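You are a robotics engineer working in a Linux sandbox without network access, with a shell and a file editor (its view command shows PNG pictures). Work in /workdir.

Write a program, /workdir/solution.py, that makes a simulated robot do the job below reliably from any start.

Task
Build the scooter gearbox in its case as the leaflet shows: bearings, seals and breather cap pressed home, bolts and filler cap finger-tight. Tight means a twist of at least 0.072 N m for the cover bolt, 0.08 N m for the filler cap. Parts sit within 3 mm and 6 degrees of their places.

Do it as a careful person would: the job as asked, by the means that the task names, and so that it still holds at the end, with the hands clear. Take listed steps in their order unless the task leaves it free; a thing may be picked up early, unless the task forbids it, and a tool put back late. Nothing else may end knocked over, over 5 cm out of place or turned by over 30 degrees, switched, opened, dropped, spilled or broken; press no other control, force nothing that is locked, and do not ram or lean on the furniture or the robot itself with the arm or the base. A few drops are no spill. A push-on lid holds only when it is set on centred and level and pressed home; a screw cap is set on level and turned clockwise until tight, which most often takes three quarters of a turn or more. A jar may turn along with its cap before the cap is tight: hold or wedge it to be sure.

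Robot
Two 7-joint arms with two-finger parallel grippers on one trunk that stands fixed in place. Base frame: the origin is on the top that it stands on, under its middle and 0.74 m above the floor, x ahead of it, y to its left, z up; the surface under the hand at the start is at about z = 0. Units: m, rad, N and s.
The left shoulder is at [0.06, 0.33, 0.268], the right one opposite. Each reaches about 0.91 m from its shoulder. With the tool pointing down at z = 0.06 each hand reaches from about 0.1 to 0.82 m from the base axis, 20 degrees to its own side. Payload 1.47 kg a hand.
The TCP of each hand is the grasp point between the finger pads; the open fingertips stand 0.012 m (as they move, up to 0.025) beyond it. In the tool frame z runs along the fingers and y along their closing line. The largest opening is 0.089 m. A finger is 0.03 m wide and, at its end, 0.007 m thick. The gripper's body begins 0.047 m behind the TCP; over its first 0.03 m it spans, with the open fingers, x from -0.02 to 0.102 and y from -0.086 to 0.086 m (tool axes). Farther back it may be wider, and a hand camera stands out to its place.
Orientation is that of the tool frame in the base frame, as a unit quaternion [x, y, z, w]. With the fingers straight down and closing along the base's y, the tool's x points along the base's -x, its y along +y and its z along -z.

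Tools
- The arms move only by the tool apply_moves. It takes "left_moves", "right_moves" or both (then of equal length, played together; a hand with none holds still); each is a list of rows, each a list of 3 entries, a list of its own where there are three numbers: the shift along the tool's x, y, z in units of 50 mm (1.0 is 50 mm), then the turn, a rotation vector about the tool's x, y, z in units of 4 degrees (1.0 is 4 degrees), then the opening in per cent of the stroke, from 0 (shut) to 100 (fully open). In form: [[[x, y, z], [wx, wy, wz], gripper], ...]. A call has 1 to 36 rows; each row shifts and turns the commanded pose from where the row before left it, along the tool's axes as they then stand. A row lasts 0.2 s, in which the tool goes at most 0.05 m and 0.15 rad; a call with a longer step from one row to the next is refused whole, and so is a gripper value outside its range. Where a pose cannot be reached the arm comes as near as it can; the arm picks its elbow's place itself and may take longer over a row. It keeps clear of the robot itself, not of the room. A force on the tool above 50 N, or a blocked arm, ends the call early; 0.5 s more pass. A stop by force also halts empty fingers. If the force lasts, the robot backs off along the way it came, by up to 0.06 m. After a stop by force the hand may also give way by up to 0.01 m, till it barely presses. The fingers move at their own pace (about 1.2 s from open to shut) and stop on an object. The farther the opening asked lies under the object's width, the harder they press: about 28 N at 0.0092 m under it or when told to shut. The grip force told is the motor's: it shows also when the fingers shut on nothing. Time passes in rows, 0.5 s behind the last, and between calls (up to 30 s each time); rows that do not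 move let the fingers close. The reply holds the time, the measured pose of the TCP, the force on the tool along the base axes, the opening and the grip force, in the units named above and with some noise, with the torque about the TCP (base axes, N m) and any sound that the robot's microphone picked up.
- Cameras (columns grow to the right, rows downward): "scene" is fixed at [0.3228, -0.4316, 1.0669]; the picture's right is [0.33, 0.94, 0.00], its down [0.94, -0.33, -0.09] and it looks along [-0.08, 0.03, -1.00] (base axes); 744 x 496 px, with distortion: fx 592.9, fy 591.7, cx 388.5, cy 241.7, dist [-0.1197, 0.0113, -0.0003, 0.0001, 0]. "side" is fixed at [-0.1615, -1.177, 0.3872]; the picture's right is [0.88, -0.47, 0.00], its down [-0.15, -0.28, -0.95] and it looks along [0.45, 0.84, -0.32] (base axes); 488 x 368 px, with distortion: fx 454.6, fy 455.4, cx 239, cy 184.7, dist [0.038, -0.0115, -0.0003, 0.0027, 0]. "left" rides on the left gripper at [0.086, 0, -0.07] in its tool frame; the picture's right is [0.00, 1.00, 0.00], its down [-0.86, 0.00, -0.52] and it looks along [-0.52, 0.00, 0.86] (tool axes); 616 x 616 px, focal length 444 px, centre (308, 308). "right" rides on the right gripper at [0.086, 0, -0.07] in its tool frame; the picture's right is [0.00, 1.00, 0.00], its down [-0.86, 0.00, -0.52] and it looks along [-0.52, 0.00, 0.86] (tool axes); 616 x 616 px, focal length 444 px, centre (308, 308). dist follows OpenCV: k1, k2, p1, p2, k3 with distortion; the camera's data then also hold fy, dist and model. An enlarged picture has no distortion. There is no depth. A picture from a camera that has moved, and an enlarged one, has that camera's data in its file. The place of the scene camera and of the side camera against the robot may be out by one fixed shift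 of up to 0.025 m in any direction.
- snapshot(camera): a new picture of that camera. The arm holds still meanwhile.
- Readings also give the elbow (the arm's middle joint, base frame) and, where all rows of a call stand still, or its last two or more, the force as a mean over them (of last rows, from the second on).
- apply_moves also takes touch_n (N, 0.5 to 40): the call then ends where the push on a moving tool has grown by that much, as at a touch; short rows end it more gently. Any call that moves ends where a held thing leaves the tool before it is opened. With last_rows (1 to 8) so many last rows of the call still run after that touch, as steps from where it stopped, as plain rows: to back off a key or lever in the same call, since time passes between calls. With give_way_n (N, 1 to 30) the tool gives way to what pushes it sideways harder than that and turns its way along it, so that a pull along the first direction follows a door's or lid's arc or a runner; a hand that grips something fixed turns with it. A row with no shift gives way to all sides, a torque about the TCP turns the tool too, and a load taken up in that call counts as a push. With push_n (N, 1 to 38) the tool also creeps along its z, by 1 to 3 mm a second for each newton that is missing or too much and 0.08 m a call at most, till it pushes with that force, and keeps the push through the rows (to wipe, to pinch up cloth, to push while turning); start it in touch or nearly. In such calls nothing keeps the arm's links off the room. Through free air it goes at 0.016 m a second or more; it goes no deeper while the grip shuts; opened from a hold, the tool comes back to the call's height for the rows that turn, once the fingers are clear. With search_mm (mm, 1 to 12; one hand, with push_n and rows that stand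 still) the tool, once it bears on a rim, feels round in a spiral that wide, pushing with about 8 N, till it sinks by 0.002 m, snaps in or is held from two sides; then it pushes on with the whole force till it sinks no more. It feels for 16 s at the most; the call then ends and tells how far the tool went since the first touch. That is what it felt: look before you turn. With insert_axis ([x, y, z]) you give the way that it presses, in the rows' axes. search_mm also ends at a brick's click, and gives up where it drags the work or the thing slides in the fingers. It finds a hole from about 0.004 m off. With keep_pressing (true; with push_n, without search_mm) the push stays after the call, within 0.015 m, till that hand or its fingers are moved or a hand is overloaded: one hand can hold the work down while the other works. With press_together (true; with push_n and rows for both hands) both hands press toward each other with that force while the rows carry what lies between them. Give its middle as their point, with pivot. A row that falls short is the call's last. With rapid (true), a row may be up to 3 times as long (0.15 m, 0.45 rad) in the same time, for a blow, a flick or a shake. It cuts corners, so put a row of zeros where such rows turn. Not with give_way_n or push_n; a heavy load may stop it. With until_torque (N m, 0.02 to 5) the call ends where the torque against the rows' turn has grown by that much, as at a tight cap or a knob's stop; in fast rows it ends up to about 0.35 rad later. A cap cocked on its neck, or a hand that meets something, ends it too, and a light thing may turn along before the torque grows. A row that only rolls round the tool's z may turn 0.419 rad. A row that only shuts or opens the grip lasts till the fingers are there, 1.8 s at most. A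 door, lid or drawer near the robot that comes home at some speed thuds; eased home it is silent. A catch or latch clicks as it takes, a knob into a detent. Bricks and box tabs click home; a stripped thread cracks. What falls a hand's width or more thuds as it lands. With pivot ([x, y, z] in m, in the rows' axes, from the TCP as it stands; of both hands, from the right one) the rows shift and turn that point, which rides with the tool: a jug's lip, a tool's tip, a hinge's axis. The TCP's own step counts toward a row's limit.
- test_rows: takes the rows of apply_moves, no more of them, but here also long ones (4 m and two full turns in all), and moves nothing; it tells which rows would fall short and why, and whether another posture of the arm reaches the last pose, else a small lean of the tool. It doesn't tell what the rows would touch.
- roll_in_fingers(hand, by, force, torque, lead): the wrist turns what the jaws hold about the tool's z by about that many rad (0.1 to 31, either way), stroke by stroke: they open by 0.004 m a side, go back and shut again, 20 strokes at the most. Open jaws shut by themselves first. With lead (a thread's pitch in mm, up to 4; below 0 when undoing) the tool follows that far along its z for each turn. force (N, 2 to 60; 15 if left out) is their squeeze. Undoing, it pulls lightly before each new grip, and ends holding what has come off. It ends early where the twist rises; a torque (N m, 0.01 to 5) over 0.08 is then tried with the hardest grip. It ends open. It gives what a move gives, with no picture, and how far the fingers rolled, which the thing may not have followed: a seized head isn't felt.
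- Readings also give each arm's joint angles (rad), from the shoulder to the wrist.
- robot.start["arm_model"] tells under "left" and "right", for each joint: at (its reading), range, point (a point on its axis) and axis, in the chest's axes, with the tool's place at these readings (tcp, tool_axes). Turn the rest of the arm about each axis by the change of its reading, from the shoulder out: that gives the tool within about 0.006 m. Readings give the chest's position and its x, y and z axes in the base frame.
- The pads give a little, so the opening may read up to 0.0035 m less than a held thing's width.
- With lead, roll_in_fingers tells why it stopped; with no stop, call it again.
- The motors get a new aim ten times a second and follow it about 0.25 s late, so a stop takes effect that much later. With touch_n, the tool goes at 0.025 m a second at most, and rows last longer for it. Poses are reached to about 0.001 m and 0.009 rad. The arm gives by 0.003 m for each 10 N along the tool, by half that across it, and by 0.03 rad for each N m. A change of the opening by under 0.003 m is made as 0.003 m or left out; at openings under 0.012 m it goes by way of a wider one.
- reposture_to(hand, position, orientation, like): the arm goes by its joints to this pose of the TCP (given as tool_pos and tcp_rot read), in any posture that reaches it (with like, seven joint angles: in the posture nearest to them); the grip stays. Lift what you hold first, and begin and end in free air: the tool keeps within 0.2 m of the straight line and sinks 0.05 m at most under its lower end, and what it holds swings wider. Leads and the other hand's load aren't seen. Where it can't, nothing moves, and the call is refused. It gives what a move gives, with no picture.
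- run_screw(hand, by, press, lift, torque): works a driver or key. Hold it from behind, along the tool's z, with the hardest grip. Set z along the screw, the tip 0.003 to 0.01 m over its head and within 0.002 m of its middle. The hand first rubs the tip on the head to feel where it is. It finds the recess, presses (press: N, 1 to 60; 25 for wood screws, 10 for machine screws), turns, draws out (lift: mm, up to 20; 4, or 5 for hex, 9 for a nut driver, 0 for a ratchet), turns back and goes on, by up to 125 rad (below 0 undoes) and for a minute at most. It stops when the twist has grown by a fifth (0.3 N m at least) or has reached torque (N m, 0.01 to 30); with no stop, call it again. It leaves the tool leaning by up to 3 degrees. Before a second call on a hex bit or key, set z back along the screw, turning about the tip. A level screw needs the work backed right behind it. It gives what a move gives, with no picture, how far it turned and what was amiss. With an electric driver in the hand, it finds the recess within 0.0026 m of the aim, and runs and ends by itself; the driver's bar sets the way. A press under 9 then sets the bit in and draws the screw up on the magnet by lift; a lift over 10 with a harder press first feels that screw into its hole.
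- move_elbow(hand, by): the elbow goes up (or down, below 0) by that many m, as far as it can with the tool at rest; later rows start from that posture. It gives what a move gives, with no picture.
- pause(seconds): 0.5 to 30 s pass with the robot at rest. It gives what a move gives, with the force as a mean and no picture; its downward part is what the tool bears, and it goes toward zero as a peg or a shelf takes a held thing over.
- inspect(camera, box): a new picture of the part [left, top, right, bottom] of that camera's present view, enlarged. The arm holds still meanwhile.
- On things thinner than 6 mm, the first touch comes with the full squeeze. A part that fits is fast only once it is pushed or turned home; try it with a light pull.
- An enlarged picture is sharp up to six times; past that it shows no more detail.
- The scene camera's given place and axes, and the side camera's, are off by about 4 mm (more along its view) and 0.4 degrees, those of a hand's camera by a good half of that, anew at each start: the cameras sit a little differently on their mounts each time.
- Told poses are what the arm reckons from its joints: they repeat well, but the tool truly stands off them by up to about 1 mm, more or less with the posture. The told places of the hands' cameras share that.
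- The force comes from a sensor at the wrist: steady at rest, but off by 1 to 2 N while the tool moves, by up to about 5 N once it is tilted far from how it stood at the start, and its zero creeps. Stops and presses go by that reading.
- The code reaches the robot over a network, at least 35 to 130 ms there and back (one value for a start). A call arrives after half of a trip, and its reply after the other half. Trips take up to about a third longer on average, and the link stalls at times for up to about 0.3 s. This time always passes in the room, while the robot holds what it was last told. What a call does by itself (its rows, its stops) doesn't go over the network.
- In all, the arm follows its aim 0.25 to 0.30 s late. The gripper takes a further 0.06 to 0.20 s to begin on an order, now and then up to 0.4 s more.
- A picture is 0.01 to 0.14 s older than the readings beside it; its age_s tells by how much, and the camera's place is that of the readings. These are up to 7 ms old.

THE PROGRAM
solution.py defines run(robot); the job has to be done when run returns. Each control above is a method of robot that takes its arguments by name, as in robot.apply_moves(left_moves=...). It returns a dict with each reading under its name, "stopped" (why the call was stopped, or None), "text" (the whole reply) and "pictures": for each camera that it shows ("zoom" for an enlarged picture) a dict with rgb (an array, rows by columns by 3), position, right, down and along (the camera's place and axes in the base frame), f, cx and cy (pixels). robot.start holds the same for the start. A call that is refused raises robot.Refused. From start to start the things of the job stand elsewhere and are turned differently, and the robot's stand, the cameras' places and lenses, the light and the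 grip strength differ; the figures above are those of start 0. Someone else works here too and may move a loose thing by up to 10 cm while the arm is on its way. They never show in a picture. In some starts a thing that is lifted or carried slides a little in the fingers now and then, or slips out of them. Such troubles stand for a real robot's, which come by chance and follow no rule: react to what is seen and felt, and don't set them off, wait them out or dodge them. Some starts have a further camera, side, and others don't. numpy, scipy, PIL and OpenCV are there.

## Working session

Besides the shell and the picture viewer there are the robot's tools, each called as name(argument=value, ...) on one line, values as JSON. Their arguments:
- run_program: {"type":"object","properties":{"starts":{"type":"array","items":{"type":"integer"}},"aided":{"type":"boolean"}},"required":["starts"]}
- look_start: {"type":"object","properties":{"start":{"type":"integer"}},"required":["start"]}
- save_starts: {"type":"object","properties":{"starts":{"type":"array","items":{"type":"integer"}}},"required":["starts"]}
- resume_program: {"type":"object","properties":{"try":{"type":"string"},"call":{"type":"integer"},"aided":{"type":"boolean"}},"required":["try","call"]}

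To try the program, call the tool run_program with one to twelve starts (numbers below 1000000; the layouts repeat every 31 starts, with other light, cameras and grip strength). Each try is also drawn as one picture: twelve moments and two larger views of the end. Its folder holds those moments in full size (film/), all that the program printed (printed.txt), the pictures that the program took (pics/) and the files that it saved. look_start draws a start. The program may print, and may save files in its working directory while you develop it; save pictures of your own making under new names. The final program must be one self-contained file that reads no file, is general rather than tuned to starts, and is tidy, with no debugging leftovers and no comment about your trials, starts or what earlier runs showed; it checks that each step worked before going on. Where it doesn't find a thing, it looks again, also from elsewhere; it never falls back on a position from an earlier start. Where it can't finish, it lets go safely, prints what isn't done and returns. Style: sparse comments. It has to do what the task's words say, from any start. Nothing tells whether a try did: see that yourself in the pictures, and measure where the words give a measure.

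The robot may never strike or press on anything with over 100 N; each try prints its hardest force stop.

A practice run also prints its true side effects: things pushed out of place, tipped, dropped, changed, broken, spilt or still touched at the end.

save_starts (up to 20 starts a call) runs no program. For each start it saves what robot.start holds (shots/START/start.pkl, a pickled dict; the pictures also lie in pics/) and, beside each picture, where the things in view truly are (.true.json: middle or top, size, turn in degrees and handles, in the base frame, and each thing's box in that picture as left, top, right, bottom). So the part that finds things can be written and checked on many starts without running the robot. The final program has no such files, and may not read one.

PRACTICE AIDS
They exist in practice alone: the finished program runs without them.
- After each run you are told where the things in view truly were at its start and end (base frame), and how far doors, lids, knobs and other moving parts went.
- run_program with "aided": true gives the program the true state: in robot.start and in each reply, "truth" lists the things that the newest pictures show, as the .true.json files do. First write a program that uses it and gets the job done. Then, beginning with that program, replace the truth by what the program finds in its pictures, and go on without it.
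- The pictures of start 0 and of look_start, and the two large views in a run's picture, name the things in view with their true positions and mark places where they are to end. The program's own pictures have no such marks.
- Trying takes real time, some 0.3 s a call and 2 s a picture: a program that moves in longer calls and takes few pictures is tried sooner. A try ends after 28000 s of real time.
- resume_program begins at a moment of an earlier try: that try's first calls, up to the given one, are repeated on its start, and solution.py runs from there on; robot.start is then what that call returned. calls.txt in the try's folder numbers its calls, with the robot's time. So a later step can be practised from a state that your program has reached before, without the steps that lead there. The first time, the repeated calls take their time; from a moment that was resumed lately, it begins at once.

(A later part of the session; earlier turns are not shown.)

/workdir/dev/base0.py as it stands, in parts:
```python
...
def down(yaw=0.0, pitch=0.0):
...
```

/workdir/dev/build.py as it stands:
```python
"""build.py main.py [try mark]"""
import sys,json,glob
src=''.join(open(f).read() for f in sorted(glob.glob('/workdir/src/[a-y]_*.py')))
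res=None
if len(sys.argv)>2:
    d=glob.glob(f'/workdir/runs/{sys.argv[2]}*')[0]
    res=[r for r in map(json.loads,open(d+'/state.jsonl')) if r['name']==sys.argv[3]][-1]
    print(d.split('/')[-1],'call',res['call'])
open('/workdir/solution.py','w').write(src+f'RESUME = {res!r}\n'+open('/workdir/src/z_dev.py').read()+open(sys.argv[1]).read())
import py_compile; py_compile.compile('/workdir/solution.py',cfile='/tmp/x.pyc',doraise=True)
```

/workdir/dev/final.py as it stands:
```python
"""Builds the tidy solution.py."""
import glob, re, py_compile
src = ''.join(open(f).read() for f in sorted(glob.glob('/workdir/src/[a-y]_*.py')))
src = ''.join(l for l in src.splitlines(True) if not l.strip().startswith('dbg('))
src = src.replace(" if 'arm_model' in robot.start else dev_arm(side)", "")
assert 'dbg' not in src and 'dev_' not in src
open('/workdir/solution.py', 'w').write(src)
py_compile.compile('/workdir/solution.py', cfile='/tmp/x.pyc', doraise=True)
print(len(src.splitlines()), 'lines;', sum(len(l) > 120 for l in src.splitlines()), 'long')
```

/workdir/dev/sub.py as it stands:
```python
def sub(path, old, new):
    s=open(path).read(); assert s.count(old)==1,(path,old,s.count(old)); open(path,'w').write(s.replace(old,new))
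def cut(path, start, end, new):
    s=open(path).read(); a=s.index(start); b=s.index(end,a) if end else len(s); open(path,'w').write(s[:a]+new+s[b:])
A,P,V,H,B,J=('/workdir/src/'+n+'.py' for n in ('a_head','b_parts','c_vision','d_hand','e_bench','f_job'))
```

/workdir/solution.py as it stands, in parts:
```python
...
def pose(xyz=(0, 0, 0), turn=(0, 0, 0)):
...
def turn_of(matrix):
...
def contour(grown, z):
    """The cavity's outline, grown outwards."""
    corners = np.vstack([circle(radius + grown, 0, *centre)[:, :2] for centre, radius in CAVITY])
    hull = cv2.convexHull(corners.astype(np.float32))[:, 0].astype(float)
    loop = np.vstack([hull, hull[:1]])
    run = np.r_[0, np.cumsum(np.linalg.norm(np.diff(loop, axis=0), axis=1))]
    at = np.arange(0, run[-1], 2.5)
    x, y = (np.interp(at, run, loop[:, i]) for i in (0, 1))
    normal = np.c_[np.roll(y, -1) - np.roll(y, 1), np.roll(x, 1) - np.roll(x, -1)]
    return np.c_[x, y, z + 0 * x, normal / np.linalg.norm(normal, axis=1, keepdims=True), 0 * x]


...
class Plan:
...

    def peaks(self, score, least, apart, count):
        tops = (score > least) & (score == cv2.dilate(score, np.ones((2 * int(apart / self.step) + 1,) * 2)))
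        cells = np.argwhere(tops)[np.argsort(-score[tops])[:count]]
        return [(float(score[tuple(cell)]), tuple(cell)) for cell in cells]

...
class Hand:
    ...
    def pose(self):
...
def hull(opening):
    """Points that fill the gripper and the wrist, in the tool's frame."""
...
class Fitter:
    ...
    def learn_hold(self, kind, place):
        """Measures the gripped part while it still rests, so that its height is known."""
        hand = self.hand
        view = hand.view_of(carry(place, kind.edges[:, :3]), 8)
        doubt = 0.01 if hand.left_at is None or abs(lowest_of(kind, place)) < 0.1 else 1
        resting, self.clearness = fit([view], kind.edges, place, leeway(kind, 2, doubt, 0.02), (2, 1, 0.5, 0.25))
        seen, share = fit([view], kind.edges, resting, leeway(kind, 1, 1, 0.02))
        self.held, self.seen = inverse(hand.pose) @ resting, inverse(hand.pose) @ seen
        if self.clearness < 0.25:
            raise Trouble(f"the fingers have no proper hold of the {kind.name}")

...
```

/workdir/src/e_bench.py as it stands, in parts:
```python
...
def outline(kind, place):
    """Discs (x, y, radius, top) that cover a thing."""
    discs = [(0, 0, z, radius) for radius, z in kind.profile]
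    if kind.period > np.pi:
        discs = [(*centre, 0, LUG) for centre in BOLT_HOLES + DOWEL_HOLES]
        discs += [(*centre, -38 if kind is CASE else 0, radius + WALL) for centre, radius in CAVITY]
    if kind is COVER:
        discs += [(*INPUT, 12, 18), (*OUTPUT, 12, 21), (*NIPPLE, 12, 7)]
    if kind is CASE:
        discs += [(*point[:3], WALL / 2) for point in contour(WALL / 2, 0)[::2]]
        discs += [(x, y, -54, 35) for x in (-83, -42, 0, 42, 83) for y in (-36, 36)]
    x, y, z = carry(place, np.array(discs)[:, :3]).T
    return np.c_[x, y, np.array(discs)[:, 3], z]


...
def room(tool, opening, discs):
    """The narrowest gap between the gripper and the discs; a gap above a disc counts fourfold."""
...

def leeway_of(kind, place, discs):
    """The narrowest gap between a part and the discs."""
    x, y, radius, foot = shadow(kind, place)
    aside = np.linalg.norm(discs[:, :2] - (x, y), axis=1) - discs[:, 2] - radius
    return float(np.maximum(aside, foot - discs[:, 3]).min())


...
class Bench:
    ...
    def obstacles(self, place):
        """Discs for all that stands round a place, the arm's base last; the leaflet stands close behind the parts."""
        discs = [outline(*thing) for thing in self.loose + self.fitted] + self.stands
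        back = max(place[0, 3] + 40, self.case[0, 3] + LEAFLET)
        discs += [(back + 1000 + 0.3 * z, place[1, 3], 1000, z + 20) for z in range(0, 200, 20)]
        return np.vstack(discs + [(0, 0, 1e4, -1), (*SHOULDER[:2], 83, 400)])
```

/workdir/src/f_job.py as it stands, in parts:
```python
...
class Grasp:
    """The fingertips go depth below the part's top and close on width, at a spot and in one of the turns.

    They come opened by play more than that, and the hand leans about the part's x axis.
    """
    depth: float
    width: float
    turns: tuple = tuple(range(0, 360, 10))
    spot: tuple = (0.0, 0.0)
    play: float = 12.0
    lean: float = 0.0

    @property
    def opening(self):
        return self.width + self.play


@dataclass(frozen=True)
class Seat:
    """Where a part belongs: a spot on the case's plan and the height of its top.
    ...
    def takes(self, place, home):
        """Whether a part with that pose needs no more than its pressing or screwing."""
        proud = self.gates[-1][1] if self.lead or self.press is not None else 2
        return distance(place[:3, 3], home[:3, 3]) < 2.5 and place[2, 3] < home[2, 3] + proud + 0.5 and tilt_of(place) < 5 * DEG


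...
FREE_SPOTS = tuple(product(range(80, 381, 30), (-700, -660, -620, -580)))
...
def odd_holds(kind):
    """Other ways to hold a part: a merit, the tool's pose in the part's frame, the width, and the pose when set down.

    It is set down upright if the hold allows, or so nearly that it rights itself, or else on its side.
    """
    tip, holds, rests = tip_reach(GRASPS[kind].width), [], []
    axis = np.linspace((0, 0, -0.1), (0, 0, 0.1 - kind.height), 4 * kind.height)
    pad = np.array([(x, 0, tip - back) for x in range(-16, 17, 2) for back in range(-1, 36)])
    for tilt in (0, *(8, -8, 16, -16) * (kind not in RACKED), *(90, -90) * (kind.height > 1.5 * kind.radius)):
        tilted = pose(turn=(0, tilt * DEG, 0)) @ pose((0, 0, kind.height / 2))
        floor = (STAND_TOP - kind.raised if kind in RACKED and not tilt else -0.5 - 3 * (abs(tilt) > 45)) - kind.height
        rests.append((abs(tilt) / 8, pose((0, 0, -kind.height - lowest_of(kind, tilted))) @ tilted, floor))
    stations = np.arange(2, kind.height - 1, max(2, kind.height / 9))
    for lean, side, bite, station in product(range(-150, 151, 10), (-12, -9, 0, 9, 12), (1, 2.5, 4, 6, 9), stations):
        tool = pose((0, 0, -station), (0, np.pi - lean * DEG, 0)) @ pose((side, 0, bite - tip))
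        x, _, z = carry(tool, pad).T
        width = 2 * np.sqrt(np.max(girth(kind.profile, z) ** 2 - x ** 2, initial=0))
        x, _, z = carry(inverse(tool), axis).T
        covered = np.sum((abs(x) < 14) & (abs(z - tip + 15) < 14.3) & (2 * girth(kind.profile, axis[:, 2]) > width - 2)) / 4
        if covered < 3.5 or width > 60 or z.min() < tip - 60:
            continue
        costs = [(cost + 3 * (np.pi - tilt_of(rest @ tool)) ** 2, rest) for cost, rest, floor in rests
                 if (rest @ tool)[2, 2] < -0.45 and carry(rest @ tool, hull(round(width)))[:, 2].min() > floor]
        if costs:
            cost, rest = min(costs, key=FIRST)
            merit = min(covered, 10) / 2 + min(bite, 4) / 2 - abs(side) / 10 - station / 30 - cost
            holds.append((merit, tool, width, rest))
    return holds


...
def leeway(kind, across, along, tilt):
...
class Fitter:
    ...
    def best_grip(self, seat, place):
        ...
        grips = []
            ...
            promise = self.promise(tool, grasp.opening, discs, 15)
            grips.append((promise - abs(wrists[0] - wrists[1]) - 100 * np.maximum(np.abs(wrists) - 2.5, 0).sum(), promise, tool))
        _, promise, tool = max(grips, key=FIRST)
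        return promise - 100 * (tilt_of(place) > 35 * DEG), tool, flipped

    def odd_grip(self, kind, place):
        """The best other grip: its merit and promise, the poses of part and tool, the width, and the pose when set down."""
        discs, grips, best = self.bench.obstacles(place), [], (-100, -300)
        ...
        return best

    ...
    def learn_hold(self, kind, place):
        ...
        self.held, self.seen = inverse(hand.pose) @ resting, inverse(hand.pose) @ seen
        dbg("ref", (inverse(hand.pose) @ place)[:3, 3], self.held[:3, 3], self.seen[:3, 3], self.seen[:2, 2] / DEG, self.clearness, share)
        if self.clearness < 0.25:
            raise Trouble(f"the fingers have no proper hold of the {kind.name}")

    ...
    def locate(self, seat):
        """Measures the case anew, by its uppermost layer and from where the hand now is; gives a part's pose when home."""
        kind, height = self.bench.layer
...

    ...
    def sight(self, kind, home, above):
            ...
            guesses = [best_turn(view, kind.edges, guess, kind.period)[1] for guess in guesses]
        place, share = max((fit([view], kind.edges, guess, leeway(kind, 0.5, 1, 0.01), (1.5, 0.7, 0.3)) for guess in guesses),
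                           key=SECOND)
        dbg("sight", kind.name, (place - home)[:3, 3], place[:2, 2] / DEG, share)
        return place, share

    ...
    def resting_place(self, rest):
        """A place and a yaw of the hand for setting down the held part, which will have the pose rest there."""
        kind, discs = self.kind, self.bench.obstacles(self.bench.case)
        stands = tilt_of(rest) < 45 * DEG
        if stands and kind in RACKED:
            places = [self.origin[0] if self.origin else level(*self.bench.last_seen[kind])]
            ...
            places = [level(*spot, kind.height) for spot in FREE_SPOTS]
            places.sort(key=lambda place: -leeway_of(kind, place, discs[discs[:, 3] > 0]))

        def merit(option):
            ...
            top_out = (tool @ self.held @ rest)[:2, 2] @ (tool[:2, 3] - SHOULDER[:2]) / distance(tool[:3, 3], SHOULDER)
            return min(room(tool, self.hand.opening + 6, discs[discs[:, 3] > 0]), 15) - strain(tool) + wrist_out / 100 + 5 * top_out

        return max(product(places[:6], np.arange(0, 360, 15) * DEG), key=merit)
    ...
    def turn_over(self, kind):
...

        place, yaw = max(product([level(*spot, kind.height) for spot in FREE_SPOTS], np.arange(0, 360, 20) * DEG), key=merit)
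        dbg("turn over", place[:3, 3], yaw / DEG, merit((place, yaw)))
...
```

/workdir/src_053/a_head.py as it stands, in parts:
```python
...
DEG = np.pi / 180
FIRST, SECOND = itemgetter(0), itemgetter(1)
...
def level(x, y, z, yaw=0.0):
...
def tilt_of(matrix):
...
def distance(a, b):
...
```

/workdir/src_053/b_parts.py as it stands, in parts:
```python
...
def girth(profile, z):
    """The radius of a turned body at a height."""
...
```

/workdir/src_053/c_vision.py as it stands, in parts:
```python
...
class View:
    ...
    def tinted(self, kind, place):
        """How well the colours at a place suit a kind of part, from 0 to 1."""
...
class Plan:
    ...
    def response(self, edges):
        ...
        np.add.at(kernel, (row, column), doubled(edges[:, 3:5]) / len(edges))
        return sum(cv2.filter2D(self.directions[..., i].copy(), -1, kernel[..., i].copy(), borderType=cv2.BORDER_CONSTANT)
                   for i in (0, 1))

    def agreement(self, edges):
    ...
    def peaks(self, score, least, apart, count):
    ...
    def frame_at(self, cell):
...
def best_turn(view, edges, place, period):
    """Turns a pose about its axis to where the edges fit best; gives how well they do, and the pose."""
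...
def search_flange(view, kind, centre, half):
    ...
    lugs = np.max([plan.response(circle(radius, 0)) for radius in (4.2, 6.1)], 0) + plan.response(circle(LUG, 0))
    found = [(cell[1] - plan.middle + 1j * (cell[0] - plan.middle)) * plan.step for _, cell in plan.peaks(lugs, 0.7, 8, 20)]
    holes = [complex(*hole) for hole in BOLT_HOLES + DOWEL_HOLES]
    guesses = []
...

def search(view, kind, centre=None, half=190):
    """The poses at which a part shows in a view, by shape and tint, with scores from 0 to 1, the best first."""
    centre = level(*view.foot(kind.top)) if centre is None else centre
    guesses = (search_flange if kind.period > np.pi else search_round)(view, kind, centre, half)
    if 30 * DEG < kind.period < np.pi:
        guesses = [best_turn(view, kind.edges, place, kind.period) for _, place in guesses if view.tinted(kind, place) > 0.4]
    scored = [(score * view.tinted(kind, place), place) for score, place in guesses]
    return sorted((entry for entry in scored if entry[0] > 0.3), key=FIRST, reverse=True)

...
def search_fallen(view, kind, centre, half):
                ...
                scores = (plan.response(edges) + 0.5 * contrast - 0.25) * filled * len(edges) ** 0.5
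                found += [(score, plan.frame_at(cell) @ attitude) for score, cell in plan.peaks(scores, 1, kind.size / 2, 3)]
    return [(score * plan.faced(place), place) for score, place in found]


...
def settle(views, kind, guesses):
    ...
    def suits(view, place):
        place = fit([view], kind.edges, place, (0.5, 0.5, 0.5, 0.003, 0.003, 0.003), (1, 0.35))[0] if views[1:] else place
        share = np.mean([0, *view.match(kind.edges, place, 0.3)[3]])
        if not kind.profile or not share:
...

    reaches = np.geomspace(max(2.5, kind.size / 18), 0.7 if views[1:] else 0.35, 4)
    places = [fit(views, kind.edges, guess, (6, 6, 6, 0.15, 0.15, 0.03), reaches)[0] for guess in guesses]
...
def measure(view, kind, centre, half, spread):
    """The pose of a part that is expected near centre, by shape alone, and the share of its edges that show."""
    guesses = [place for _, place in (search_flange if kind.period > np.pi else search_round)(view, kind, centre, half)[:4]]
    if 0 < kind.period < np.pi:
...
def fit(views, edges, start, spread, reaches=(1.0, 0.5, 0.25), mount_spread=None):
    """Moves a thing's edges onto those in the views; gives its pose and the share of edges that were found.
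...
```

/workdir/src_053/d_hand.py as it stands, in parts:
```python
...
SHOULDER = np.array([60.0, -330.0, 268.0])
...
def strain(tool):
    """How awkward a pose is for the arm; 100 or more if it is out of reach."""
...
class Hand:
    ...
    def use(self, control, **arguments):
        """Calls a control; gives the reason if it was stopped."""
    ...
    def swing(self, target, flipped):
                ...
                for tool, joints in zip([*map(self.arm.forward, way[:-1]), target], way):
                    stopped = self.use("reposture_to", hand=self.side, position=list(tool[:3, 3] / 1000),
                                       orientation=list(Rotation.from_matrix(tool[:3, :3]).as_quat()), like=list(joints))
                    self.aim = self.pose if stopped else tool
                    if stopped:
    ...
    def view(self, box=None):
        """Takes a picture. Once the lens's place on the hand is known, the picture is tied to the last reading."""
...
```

```bash
cd /workdir && cat > /tmp/e.py <<'EOF'
exec(open('/workdir/dev/sub.py').read())
import re
sub(V, '''        return sum(cv2.filter2D(self.directions[..., i].copy(), -1, kernel[..., i].copy(), borderType=cv2.BORDER_CONSTANT)
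                   for i in (0, 1))
''', '''        return sum(cv2.filter2D(field, -1, weights, borderType=cv2.BORDER_CONSTANT)
                   for field, weights in zip(cv2.split(self.directions), cv2.split(kernel)))
''')
sub(V, '''    found = [(cell[1] - plan.middle + 1j * (cell[0] - plan.middle)) * plan.step for _, cell in plan.peaks(lugs, 0.7, 8, 20)]
''', '''    found = [complex(column - plan.middle, row - plan.middle) * plan.step
             for _, (row, column) in plan.peaks(lugs, 0.7, 8, 20)]
''')
sub(V, '''def search(view, kind, centre=None, half=190):''', '''def search_level(view, kind, centre, half):
    return (search_flange if kind.flanged else search_round)(view, kind, centre, half)


def search(view, kind, centre=None, half=190):''')
sub(V, '''    guesses = (search_flange if kind.period > np.pi else search_round)(view, kind, centre, half)
''', '''    guesses = search_level(view, kind, centre, half)
''')
sub(V, '''        guesses = [best_turn(view, kind.edges, place, kind.period) for _, place in guesses if view.tinted(kind, place) > 0.4]
''', '''        guesses = [best_turn(view, kind.edges, place, kind.period) for _, place in guesses
                   if view.tinted(kind, place) > 0.4]
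''')
sub(V, '''                found += [(score, plan.frame_at(cell) @ attitude) for score, cell in plan.peaks(scores, 1, kind.size / 2, 3)]
''', '''                found += [(score, plan.frame_at(cell) @ attitude)
                          for score, cell in plan.peaks(scores, 1, kind.size / 2, 3)]
''')
sub(V, '''        place = fit([view], kind.edges, place, (0.5, 0.5, 0.5, 0.003, 0.003, 0.003), (1, 0.35))[0] if views[1:] else place
''', '''        if len(views) > 1:
            place = fit([view], kind.edges, place, (0.5, 0.5, 0.5, 0.003, 0.003, 0.003), (1, 0.35))[0]
''')
sub(V, '''0.7 if views[1:] else 0.35''', '''0.7 if len(views) > 1 else 0.35''')
sub(V, '''(search_flange if kind.period > np.pi else search_round)(view, kind, centre, half)[:4]]''', '''search_level(view, kind, centre, half)[:4]]''')
sub(H, '''                    stopped = self.use("reposture_to", hand=self.side, position=list(tool[:3, 3] / 1000),
                                       orientation=list(Rotation.from_matrix(tool[:3, :3]).as_quat()), like=list(joints))
''', '''                    orientation = Rotation.from_matrix(tool[:3, :3]).as_quat()
                    stopped = self.use("reposture_to", hand=self.side, position=list(tool[:3, 3] / 1000),
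                                       orientation=list(orientation), like=list(joints))
''')
sub(J, '''        return distance(place[:3, 3], home[:3, 3]) < 2.5 and place[2, 3] < home[2, 3] + proud + 0.5 and tilt_of(place) < 5 * DEG
''', '''        x, y, z = (place - home)[:3, 3]
        return np.hypot(x, y) < 2.5 and z < proud + 0.5 and tilt_of(place) < 5 * DEG
''')
sub(J, '''        covered = np.sum((abs(x) < 14) & (abs(z - tip + 15) < 14.3) & (2 * girth(kind.profile, axis[:, 2]) > width - 2)) / 4
''', '''        thick = 2 * girth(kind.profile, axis[:, 2]) > width - 2
        covered = np.sum((abs(x) < 14) & (abs(z - tip + 15) < 14.3) & thick) / 4
''')
sub(J, '''            grips.append((promise - abs(wrists[0] - wrists[1]) - 100 * np.maximum(np.abs(wrists) - 2.5, 0).sum(), promise, tool))
''', '''            effort = abs(wrists[0] - wrists[1]) + 100 * np.maximum(np.abs(wrists) - 2.5, 0).sum()
            grips.append((promise - effort, promise, tool))
''')
sub(J, '''"""The best other grip: its merit and promise, the poses of part and tool, the width, and the pose when set down."""''',
       '''"""The best other grip: merit, promise, the poses of part and tool, the width, and the pose when set down."""''')
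sub(J, '''"""Measures the case anew, by its uppermost layer and from where the hand now is; gives a part's pose when home."""''',
       '''"""Measures the case anew by its uppermost layer; gives a part's pose when home."""''')
sub(J, '''        place, share = max((fit([view], kind.edges, guess, leeway(kind, 0.5, 1, 0.01), (1.5, 0.7, 0.3)) for guess in guesses),
                           key=SECOND)
''', '''        fits = [fit([view], kind.edges, guess, leeway(kind, 0.5, 1, 0.01), (1.5, 0.7, 0.3)) for guess in guesses]
        place, share = max(fits, key=SECOND)
''')
sub(J, '''        kind, discs = self.kind, self.bench.obstacles(self.bench.case)
        stands =''', '''        kind, discs = self.kind, self.bench.standing()
        stands =''')
sub(J, '''-leeway_of(kind, place, discs[discs[:, 3] > 0]))''', '''-leeway_of(kind, place, discs))''')
sub(J, '''            return min(room(tool, self.hand.opening + 6, discs[discs[:, 3] > 0]), 15) - strain(tool) + wrist_out / 100 + 5 * top_out
''', '''            return min(room(tool, self.hand.opening + 6, discs), 15) - strain(tool) + wrist_out / 100 + 5 * top_out
''')
sub(J, '''self.bench.obstacles(self.bench.case)
        discs = discs[discs[:, 3] > 0]
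''', '''self.bench.standing()
        places = [level(*spot, kind.height) for spot in FREE_SPOTS]
''')
sub(J, '''max(product([level(*spot, kind.height) for spot in FREE_SPOTS], np.arange(0, 360, 20) * DEG), key=merit)''',
       '''max(product(places, np.arange(0, 360, 20) * DEG), key=merit)''')
sub(B, '''        return np.vstack(discs + [(0, 0, 1e4, -1), (*SHOULDER[:2], 83, 400)])
''', '''        return np.vstack(discs + [(0, 0, 1e4, -1), (*SHOULDER[:2], 83, 400)])

    def standing(self):
        """The obstacles without the table."""
        discs = self.obstacles(self.case)
        return discs[discs[:, 3] > 0]
''')
sub(P, '''    @property
    def top(self):''', '''    @property
    def flanged(self):
        """Whether it has the plan of the case, and so fits only one way."""
        return self.period > np.pi

    @property
    def top(self):''')
for p in (V,B,J):
    s=open(p).read()
    s=s.replace('kind.period > np.pi','kind.flanged').replace('leeway_of(','clearance(')
    open(p,'w').write(s)
EOF
python /tmp/e.py && grep -n "radius [<>] 50\|period < np.pi" src/[a-g]*.py
```

```text
src/c_vision.py:226:    if 30 * DEG < kind.period < np.pi:
src/c_vision.py:331:    if 0 < kind.period < np.pi:
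src/e_bench.py:125:        way = hand.arc(tool, 215 if kind.radius < 50 else 260)
src/f_job.py:216:        self.bench.go_over(drawn_back(tool, GRASPS[kind].depth + (45 if kind.radius < 50 else 110)), flipped)
src/f_job.py:283:        reaches = (4, 2, 1, 0.5, 0.25) if kind.radius > 50 else (1, 0.5, 0.25)
src/f_job.py:298:        if kind.radius < 50 and abs(np.cross(shift, sight)[1]) < 0.35:
src/f_job.py:302:        self.held = pose(self.held[:3, 3] + shift, turn_of(seen)) if kind.radius < 50 else seen
src/f_job.py:319:        if self.kind.period < np.pi:
src/f_job.py:420:        if 0 < kind.period < np.pi:
src/f_job.py:461:        self.hand.rise_to(seat.height + (70 if kind.radius < 50 else 120), step=15)
```

```bash
cd /workdir && cat > /tmp/e.py <<'EOF'
exec(open('/workdir/dev/sub.py').read())
sub(B,'215 if kind.radius < 50 else 260','260 if kind.flanged else 215')
sub(J,'(45 if kind.radius < 50 else 110)','(110 if kind.flanged else 45)')
sub(J,'if kind.radius > 50 else (1, 0.5, 0.25)','if kind.flanged else (1, 0.5, 0.25)')
sub(J,'if kind.radius < 50 and abs','if not kind.flanged and abs')
sub(J,'pose(self.held[:3, 3] + shift, turn_of(seen)) if kind.radius < 50 else seen','seen if kind.flanged else pose(self.held[:3, 3] + shift, turn_of(seen))')
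sub(J,'if self.kind.period < np.pi:','if not self.kind.flanged:')
sub(J,'(70 if kind.radius < 50 else 120)','(120 if kind.flanged else 70)')
EOF
python /tmp/e.py && python dev/final.py && cat > dev/lint.py <<'EOF'
import ast,re,collections
s=open('/workdir/solution.py').read(); t=ast.parse(s)
words=collections.Counter(re.findall(r'[A-Za-z_]\w*',s))
names=set()
for n in ast.walk(t):
    if isinstance(n,(ast.FunctionDef,ast.ClassDef)): names.add(n.name)
    if isinstance(n,ast.alias): names.add(n.asname or n.name)
    if isinstance(n,ast.Attribute) and isinstance(n.ctx,ast.Store): names.add(n.attr)
for n in t.body:
    if isinstance(n,ast.Assign):
        for x in ast.walk(n):
            if isinstance(x,ast.Name) and isinstance(x.ctx,ast.Store): names.add(x.id)
loads={n.id for n in ast.walk(t) if isinstance(n,ast.Name) and isinstance(n.ctx,ast.Load)}|{n.attr for n in ast.walk(t) if isinstance(n,ast.Attribute) and isinstance(n.ctx,ast.Load)}
print('unused',sorted(n for n in names if n not in loads))
import builtins
top={x.id for n in t.body if isinstance(n,ast.Assign) for x in ast.walk(n) if isinstance(x,ast.Name) and isinstance(x.ctx,ast.Store)}|{n.name for n in t.body if isinstance(n,(ast.FunctionDef,ast.ClassDef))}|{a.asname or a.name for n in t.body if isinstance(n,(ast.Import,ast.ImportFrom)) for a in n.names}
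for f in [n for c in [t]+[c for c in t.body if isinstance(c,ast.ClassDef)] for n in c.body if isinstance(n,ast.FunctionDef)]:
    st={x.id for x in ast.walk(f) if isinstance(x,ast.Name) and isinstance(x.ctx,ast.Store)}|{a.arg for a in ast.walk(f) if isinstance(a,ast.arg)}|{x.name for x in ast.walk(f) if isinstance(x,ast.FunctionDef) and x is not f}
    ld={x.id for x in ast.walk(f) if isinstance(x,ast.Name) and isinstance(x.ctx,ast.Load)}
    u=st-ld-{'_','self'}; m=ld-st-top-set(dir(builtins)); sh=st&top
    if u or m or sh: print(f.name,'unused',u,'undefined',m,'shadows',sh)
print([k for k in re.findall(r'^    "(\w+)":',s,re.M) if s.count(f'"{k}"')<2])
EOF
python dev/lint.py
```

```text
1950 lines; 0 long
unused []
pose unused set() undefined set() shadows {'turn'}
level unused set() undefined set() shadows {'x'}
upright unused set() undefined set() shadows {'x'}
circle unused set() undefined set() shadows {'radius', 'side', 'x'}
rings unused set() undefined set() shadows {'radius', 'radii'}
straight unused set() undefined set() shadows {'x'}
girth unused set() undefined set() shadows {'radii'}
silhouette unused set() undefined set() shadows {'radius', 'side', 'x'}
beyond_cavity unused set() undefined set() shadows {'centre', 'radius'}
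contour unused set() undefined set() shadows {'radius', 'x', 'hull', 'centre', 'run'}
flange unused set() undefined set() shadows {'centre'}
ring_part unused set() undefined set() shadows {'radius', 'radii'}
shaft unused set() undefined set() shadows {'radius'}
gear unused set() undefined set() shadows {'hole', 'radius'}
doubled unused set() undefined set() shadows {'x'}
search_round unused set() undefined set() shadows {'centre'}
search_flange unused set() undefined set() shadows {'centre', 'radius', 'hole'}
search_level unused set() undefined set() shadows {'centre'}
search unused set() undefined set() shadows {'centre'}
search_fallen unused set() undefined set() shadows {'centre'}
measure unused set() undefined set() shadows {'centre'}
between unused set() undefined set() shadows {'turn'}
outline unused set() undefined set() shadows {'centre', 'radius', 'x'}
hull unused set() undefined set() shadows {'x'}
clearance unused set() undefined set() shadows {'radius', 'x'}
steady_tilts unused set() undefined set() shadows {'radius', 'side', 'x'}
odd_holds unused set() undefined set() shadows {'side', 'x'}
rolling_poses unused set() undefined set() shadows {'side', 'x'}
run unused set() undefined {'trouble'} shadows set()
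peaks unused set() undefined set() shadows {'apart'}
__init__ unused set() undefined set() shadows {'side'}
__init__ unused set() undefined set() shadows {'side'}
arc unused set() undefined set() shadows {'radii', 'turn'}
shift unused set() undefined set() shadows {'x'}
go_over unused set() undefined set() shadows {'turn'}
watch unused set() undefined set() shadows {'x'}
overlook unused set() undefined set() shadows {'x'}
taken unused set() undefined set() shadows {'radius'}
calibrate unused set() undefined set() shadows {'x'}
peer unused set() undefined set() shadows {'turn', 'x'}
examine unused set() undefined set() shadows {'side', 'turn'}
hunt unused set() undefined set() shadows {'turn'}
takes unused set() undefined set() shadows {'x'}
at_seat unused set() undefined set() shadows {'turn'}
best_grip unused set() undefined set() shadows {'turn'}
odd_grip unused set() undefined set() shadows {'turn'}
learn_hold unused {'share'} undefined set() shadows set()
locate unused set() undefined set() shadows {'x'}
enter unused set() undefined set() shadows {'x'}
install unused set() undefined {'trouble'} shadows set()
[]
```

```bash
cd /workdir && cat > /tmp/e.py <<'EOF'
exec(open('/workdir/dev/sub.py').read())
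sub(J,'''        seen, share = fit([view], kind.edges, resting, leeway(kind, 1, 1, 0.02))
''','''        seen = fit([view], kind.edges, resting, leeway(kind, 1, 1, 0.02))[0]
''')
sub(J,'self.clearness, share)\n        if self.clearness','self.clearness)\n        if self.clearness')
sub(P,'''    hull = cv2.convexHull(corners.astype(np.float32))[:, 0].astype(float)
    loop = np.vstack([hull, hull[:1]])
    run = np.r_[0, np.cumsum(np.linalg.norm(np.diff(loop, axis=0), axis=1))]
    at = np.arange(0, run[-1], 2.5)
    x, y = (np.interp(at, run, loop[:, i]) for i in (0, 1))
''','''    corners = cv2.convexHull(corners.astype(np.float32))[:, 0].astype(float)
    loop = np.vstack([corners, corners[:1]])
    lengths = np.r_[0, np.cumsum(np.linalg.norm(np.diff(loop, axis=0), axis=1))]
    x, y = (np.interp(np.arange(0, lengths[-1], 2.5), lengths, loop[:, i]) for i in (0, 1))
''')
sub(V,'''def peaks(self, score, least, apart, count):''','''def peaks(self, score, least, spacing, count):''')
sub(V,'''int(apart / self.step)''','''int(spacing / self.step)''')
EOF
python /tmp/e.py && python dev/build.py dev/drops3.py 053_start769 s7 && cat >> solution.py <<'EOF'
SEED = 1; LAST = 8; CHANCE = {None: 1}
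class R:
    def integers(self, a, b): return 11
    def random(self): return 0
np.random.default_rng = (lambda f: lambda s: R() if s == 1 else f(s))(np.random.default_rng)
EOF
```

```text
053_start769 call 312
```

resume_program(try="053_start769", call=312, aided=true)

```text
start 769: the program ran to its end; ended at 924 s after 343 calls; force stops 0; side effects: none; picture: runs/054_start769/film.png
truly, at the start (base frame, m): input shaft middle [0.418, -0.358, 0.047], turned -103.0 degrees; countershaft middle [0.399, -0.441, 0.032], turned -103.0 degrees; output shaft middle [0.38, -0.524, 0.052], turned -103.0 degrees; final gear middle [0.26, -0.63, 0.011], turned -67.0 degrees; thrust washer middle [0.366, -0.603, 0.015], turned -95.0 degrees; hollow dowel middle [0.116, -0.607, 0.009], turned -106.0 degrees; hollow dowel middle [0.153, -0.75, 0.009], turned -120.0 degrees; case gasket middle [0.385, -0.145, 0.013], turned -90.0 degrees; gearbox cover middle [0.207, -0.137, 0.009], turned -101.0 degrees; small ball bearing middle [0.074, -0.546, 0.005], turned -74.0 degrees; medium ball bearing middle [0.115, -0.662, 0.006], turned -114.0 degrees; large ball bearing middle [0.043, -0.636, 0.006], turned -80.0 degrees; cover bolt middle [0.404, -0.657, 0.018], turned -87.0 degrees; cover bolt middle [0.406, -0.693, 0.018], turned -87.0 degrees; cover bolt middle [0.408, -0.729, 0.018], turned -87.0 degrees; cover bolt middle [0.409, -0.765, 0.018], turned -87.0 degrees
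truly, at the end (base frame, m): input shaft middle [0.24, -0.373, 0.059], turned -113.0 degrees; countershaft middle [0.24, -0.423, 0.045], turned -110.0 degrees; output shaft middle [0.24, -0.477, 0.066], turned -113.0 degrees; final gear middle [0.24, -0.477, 0.054], turned -50.0 degrees; thrust washer middle [0.34, -0.545, 0.001], turned -109.0 degrees; hollow dowel middle [0.116, -0.607, 0.009], turned -106.0 degrees; hollow dowel middle [0.153, -0.75, 0.009], turned -120.0 degrees; case gasket middle [0.385, -0.145, 0.013], turned -90.0 degrees; gearbox cover middle [0.207, -0.137, 0.009], turned -101.0 degrees; small ball bearing middle [0.24, -0.373, 0.021], turned -4.0 degrees; medium ball bearing middle [0.24, -0.423, 0.022], turned -64.0 degrees; large ball bearing middle [0.24, -0.477, 0.022], turned -31.0 degrees; cover bolt middle [0.404, -0.657, 0.018], turned -87.0 degrees; cover bolt middle [0.406, -0.693, 0.018], turned -87.0 degrees; cover bolt middle [0.408, -0.729, 0.018], turned -87.0 degrees; cover bolt middle [0.409, -0.765, 0.018], turned -87.0 degrees
7!
```

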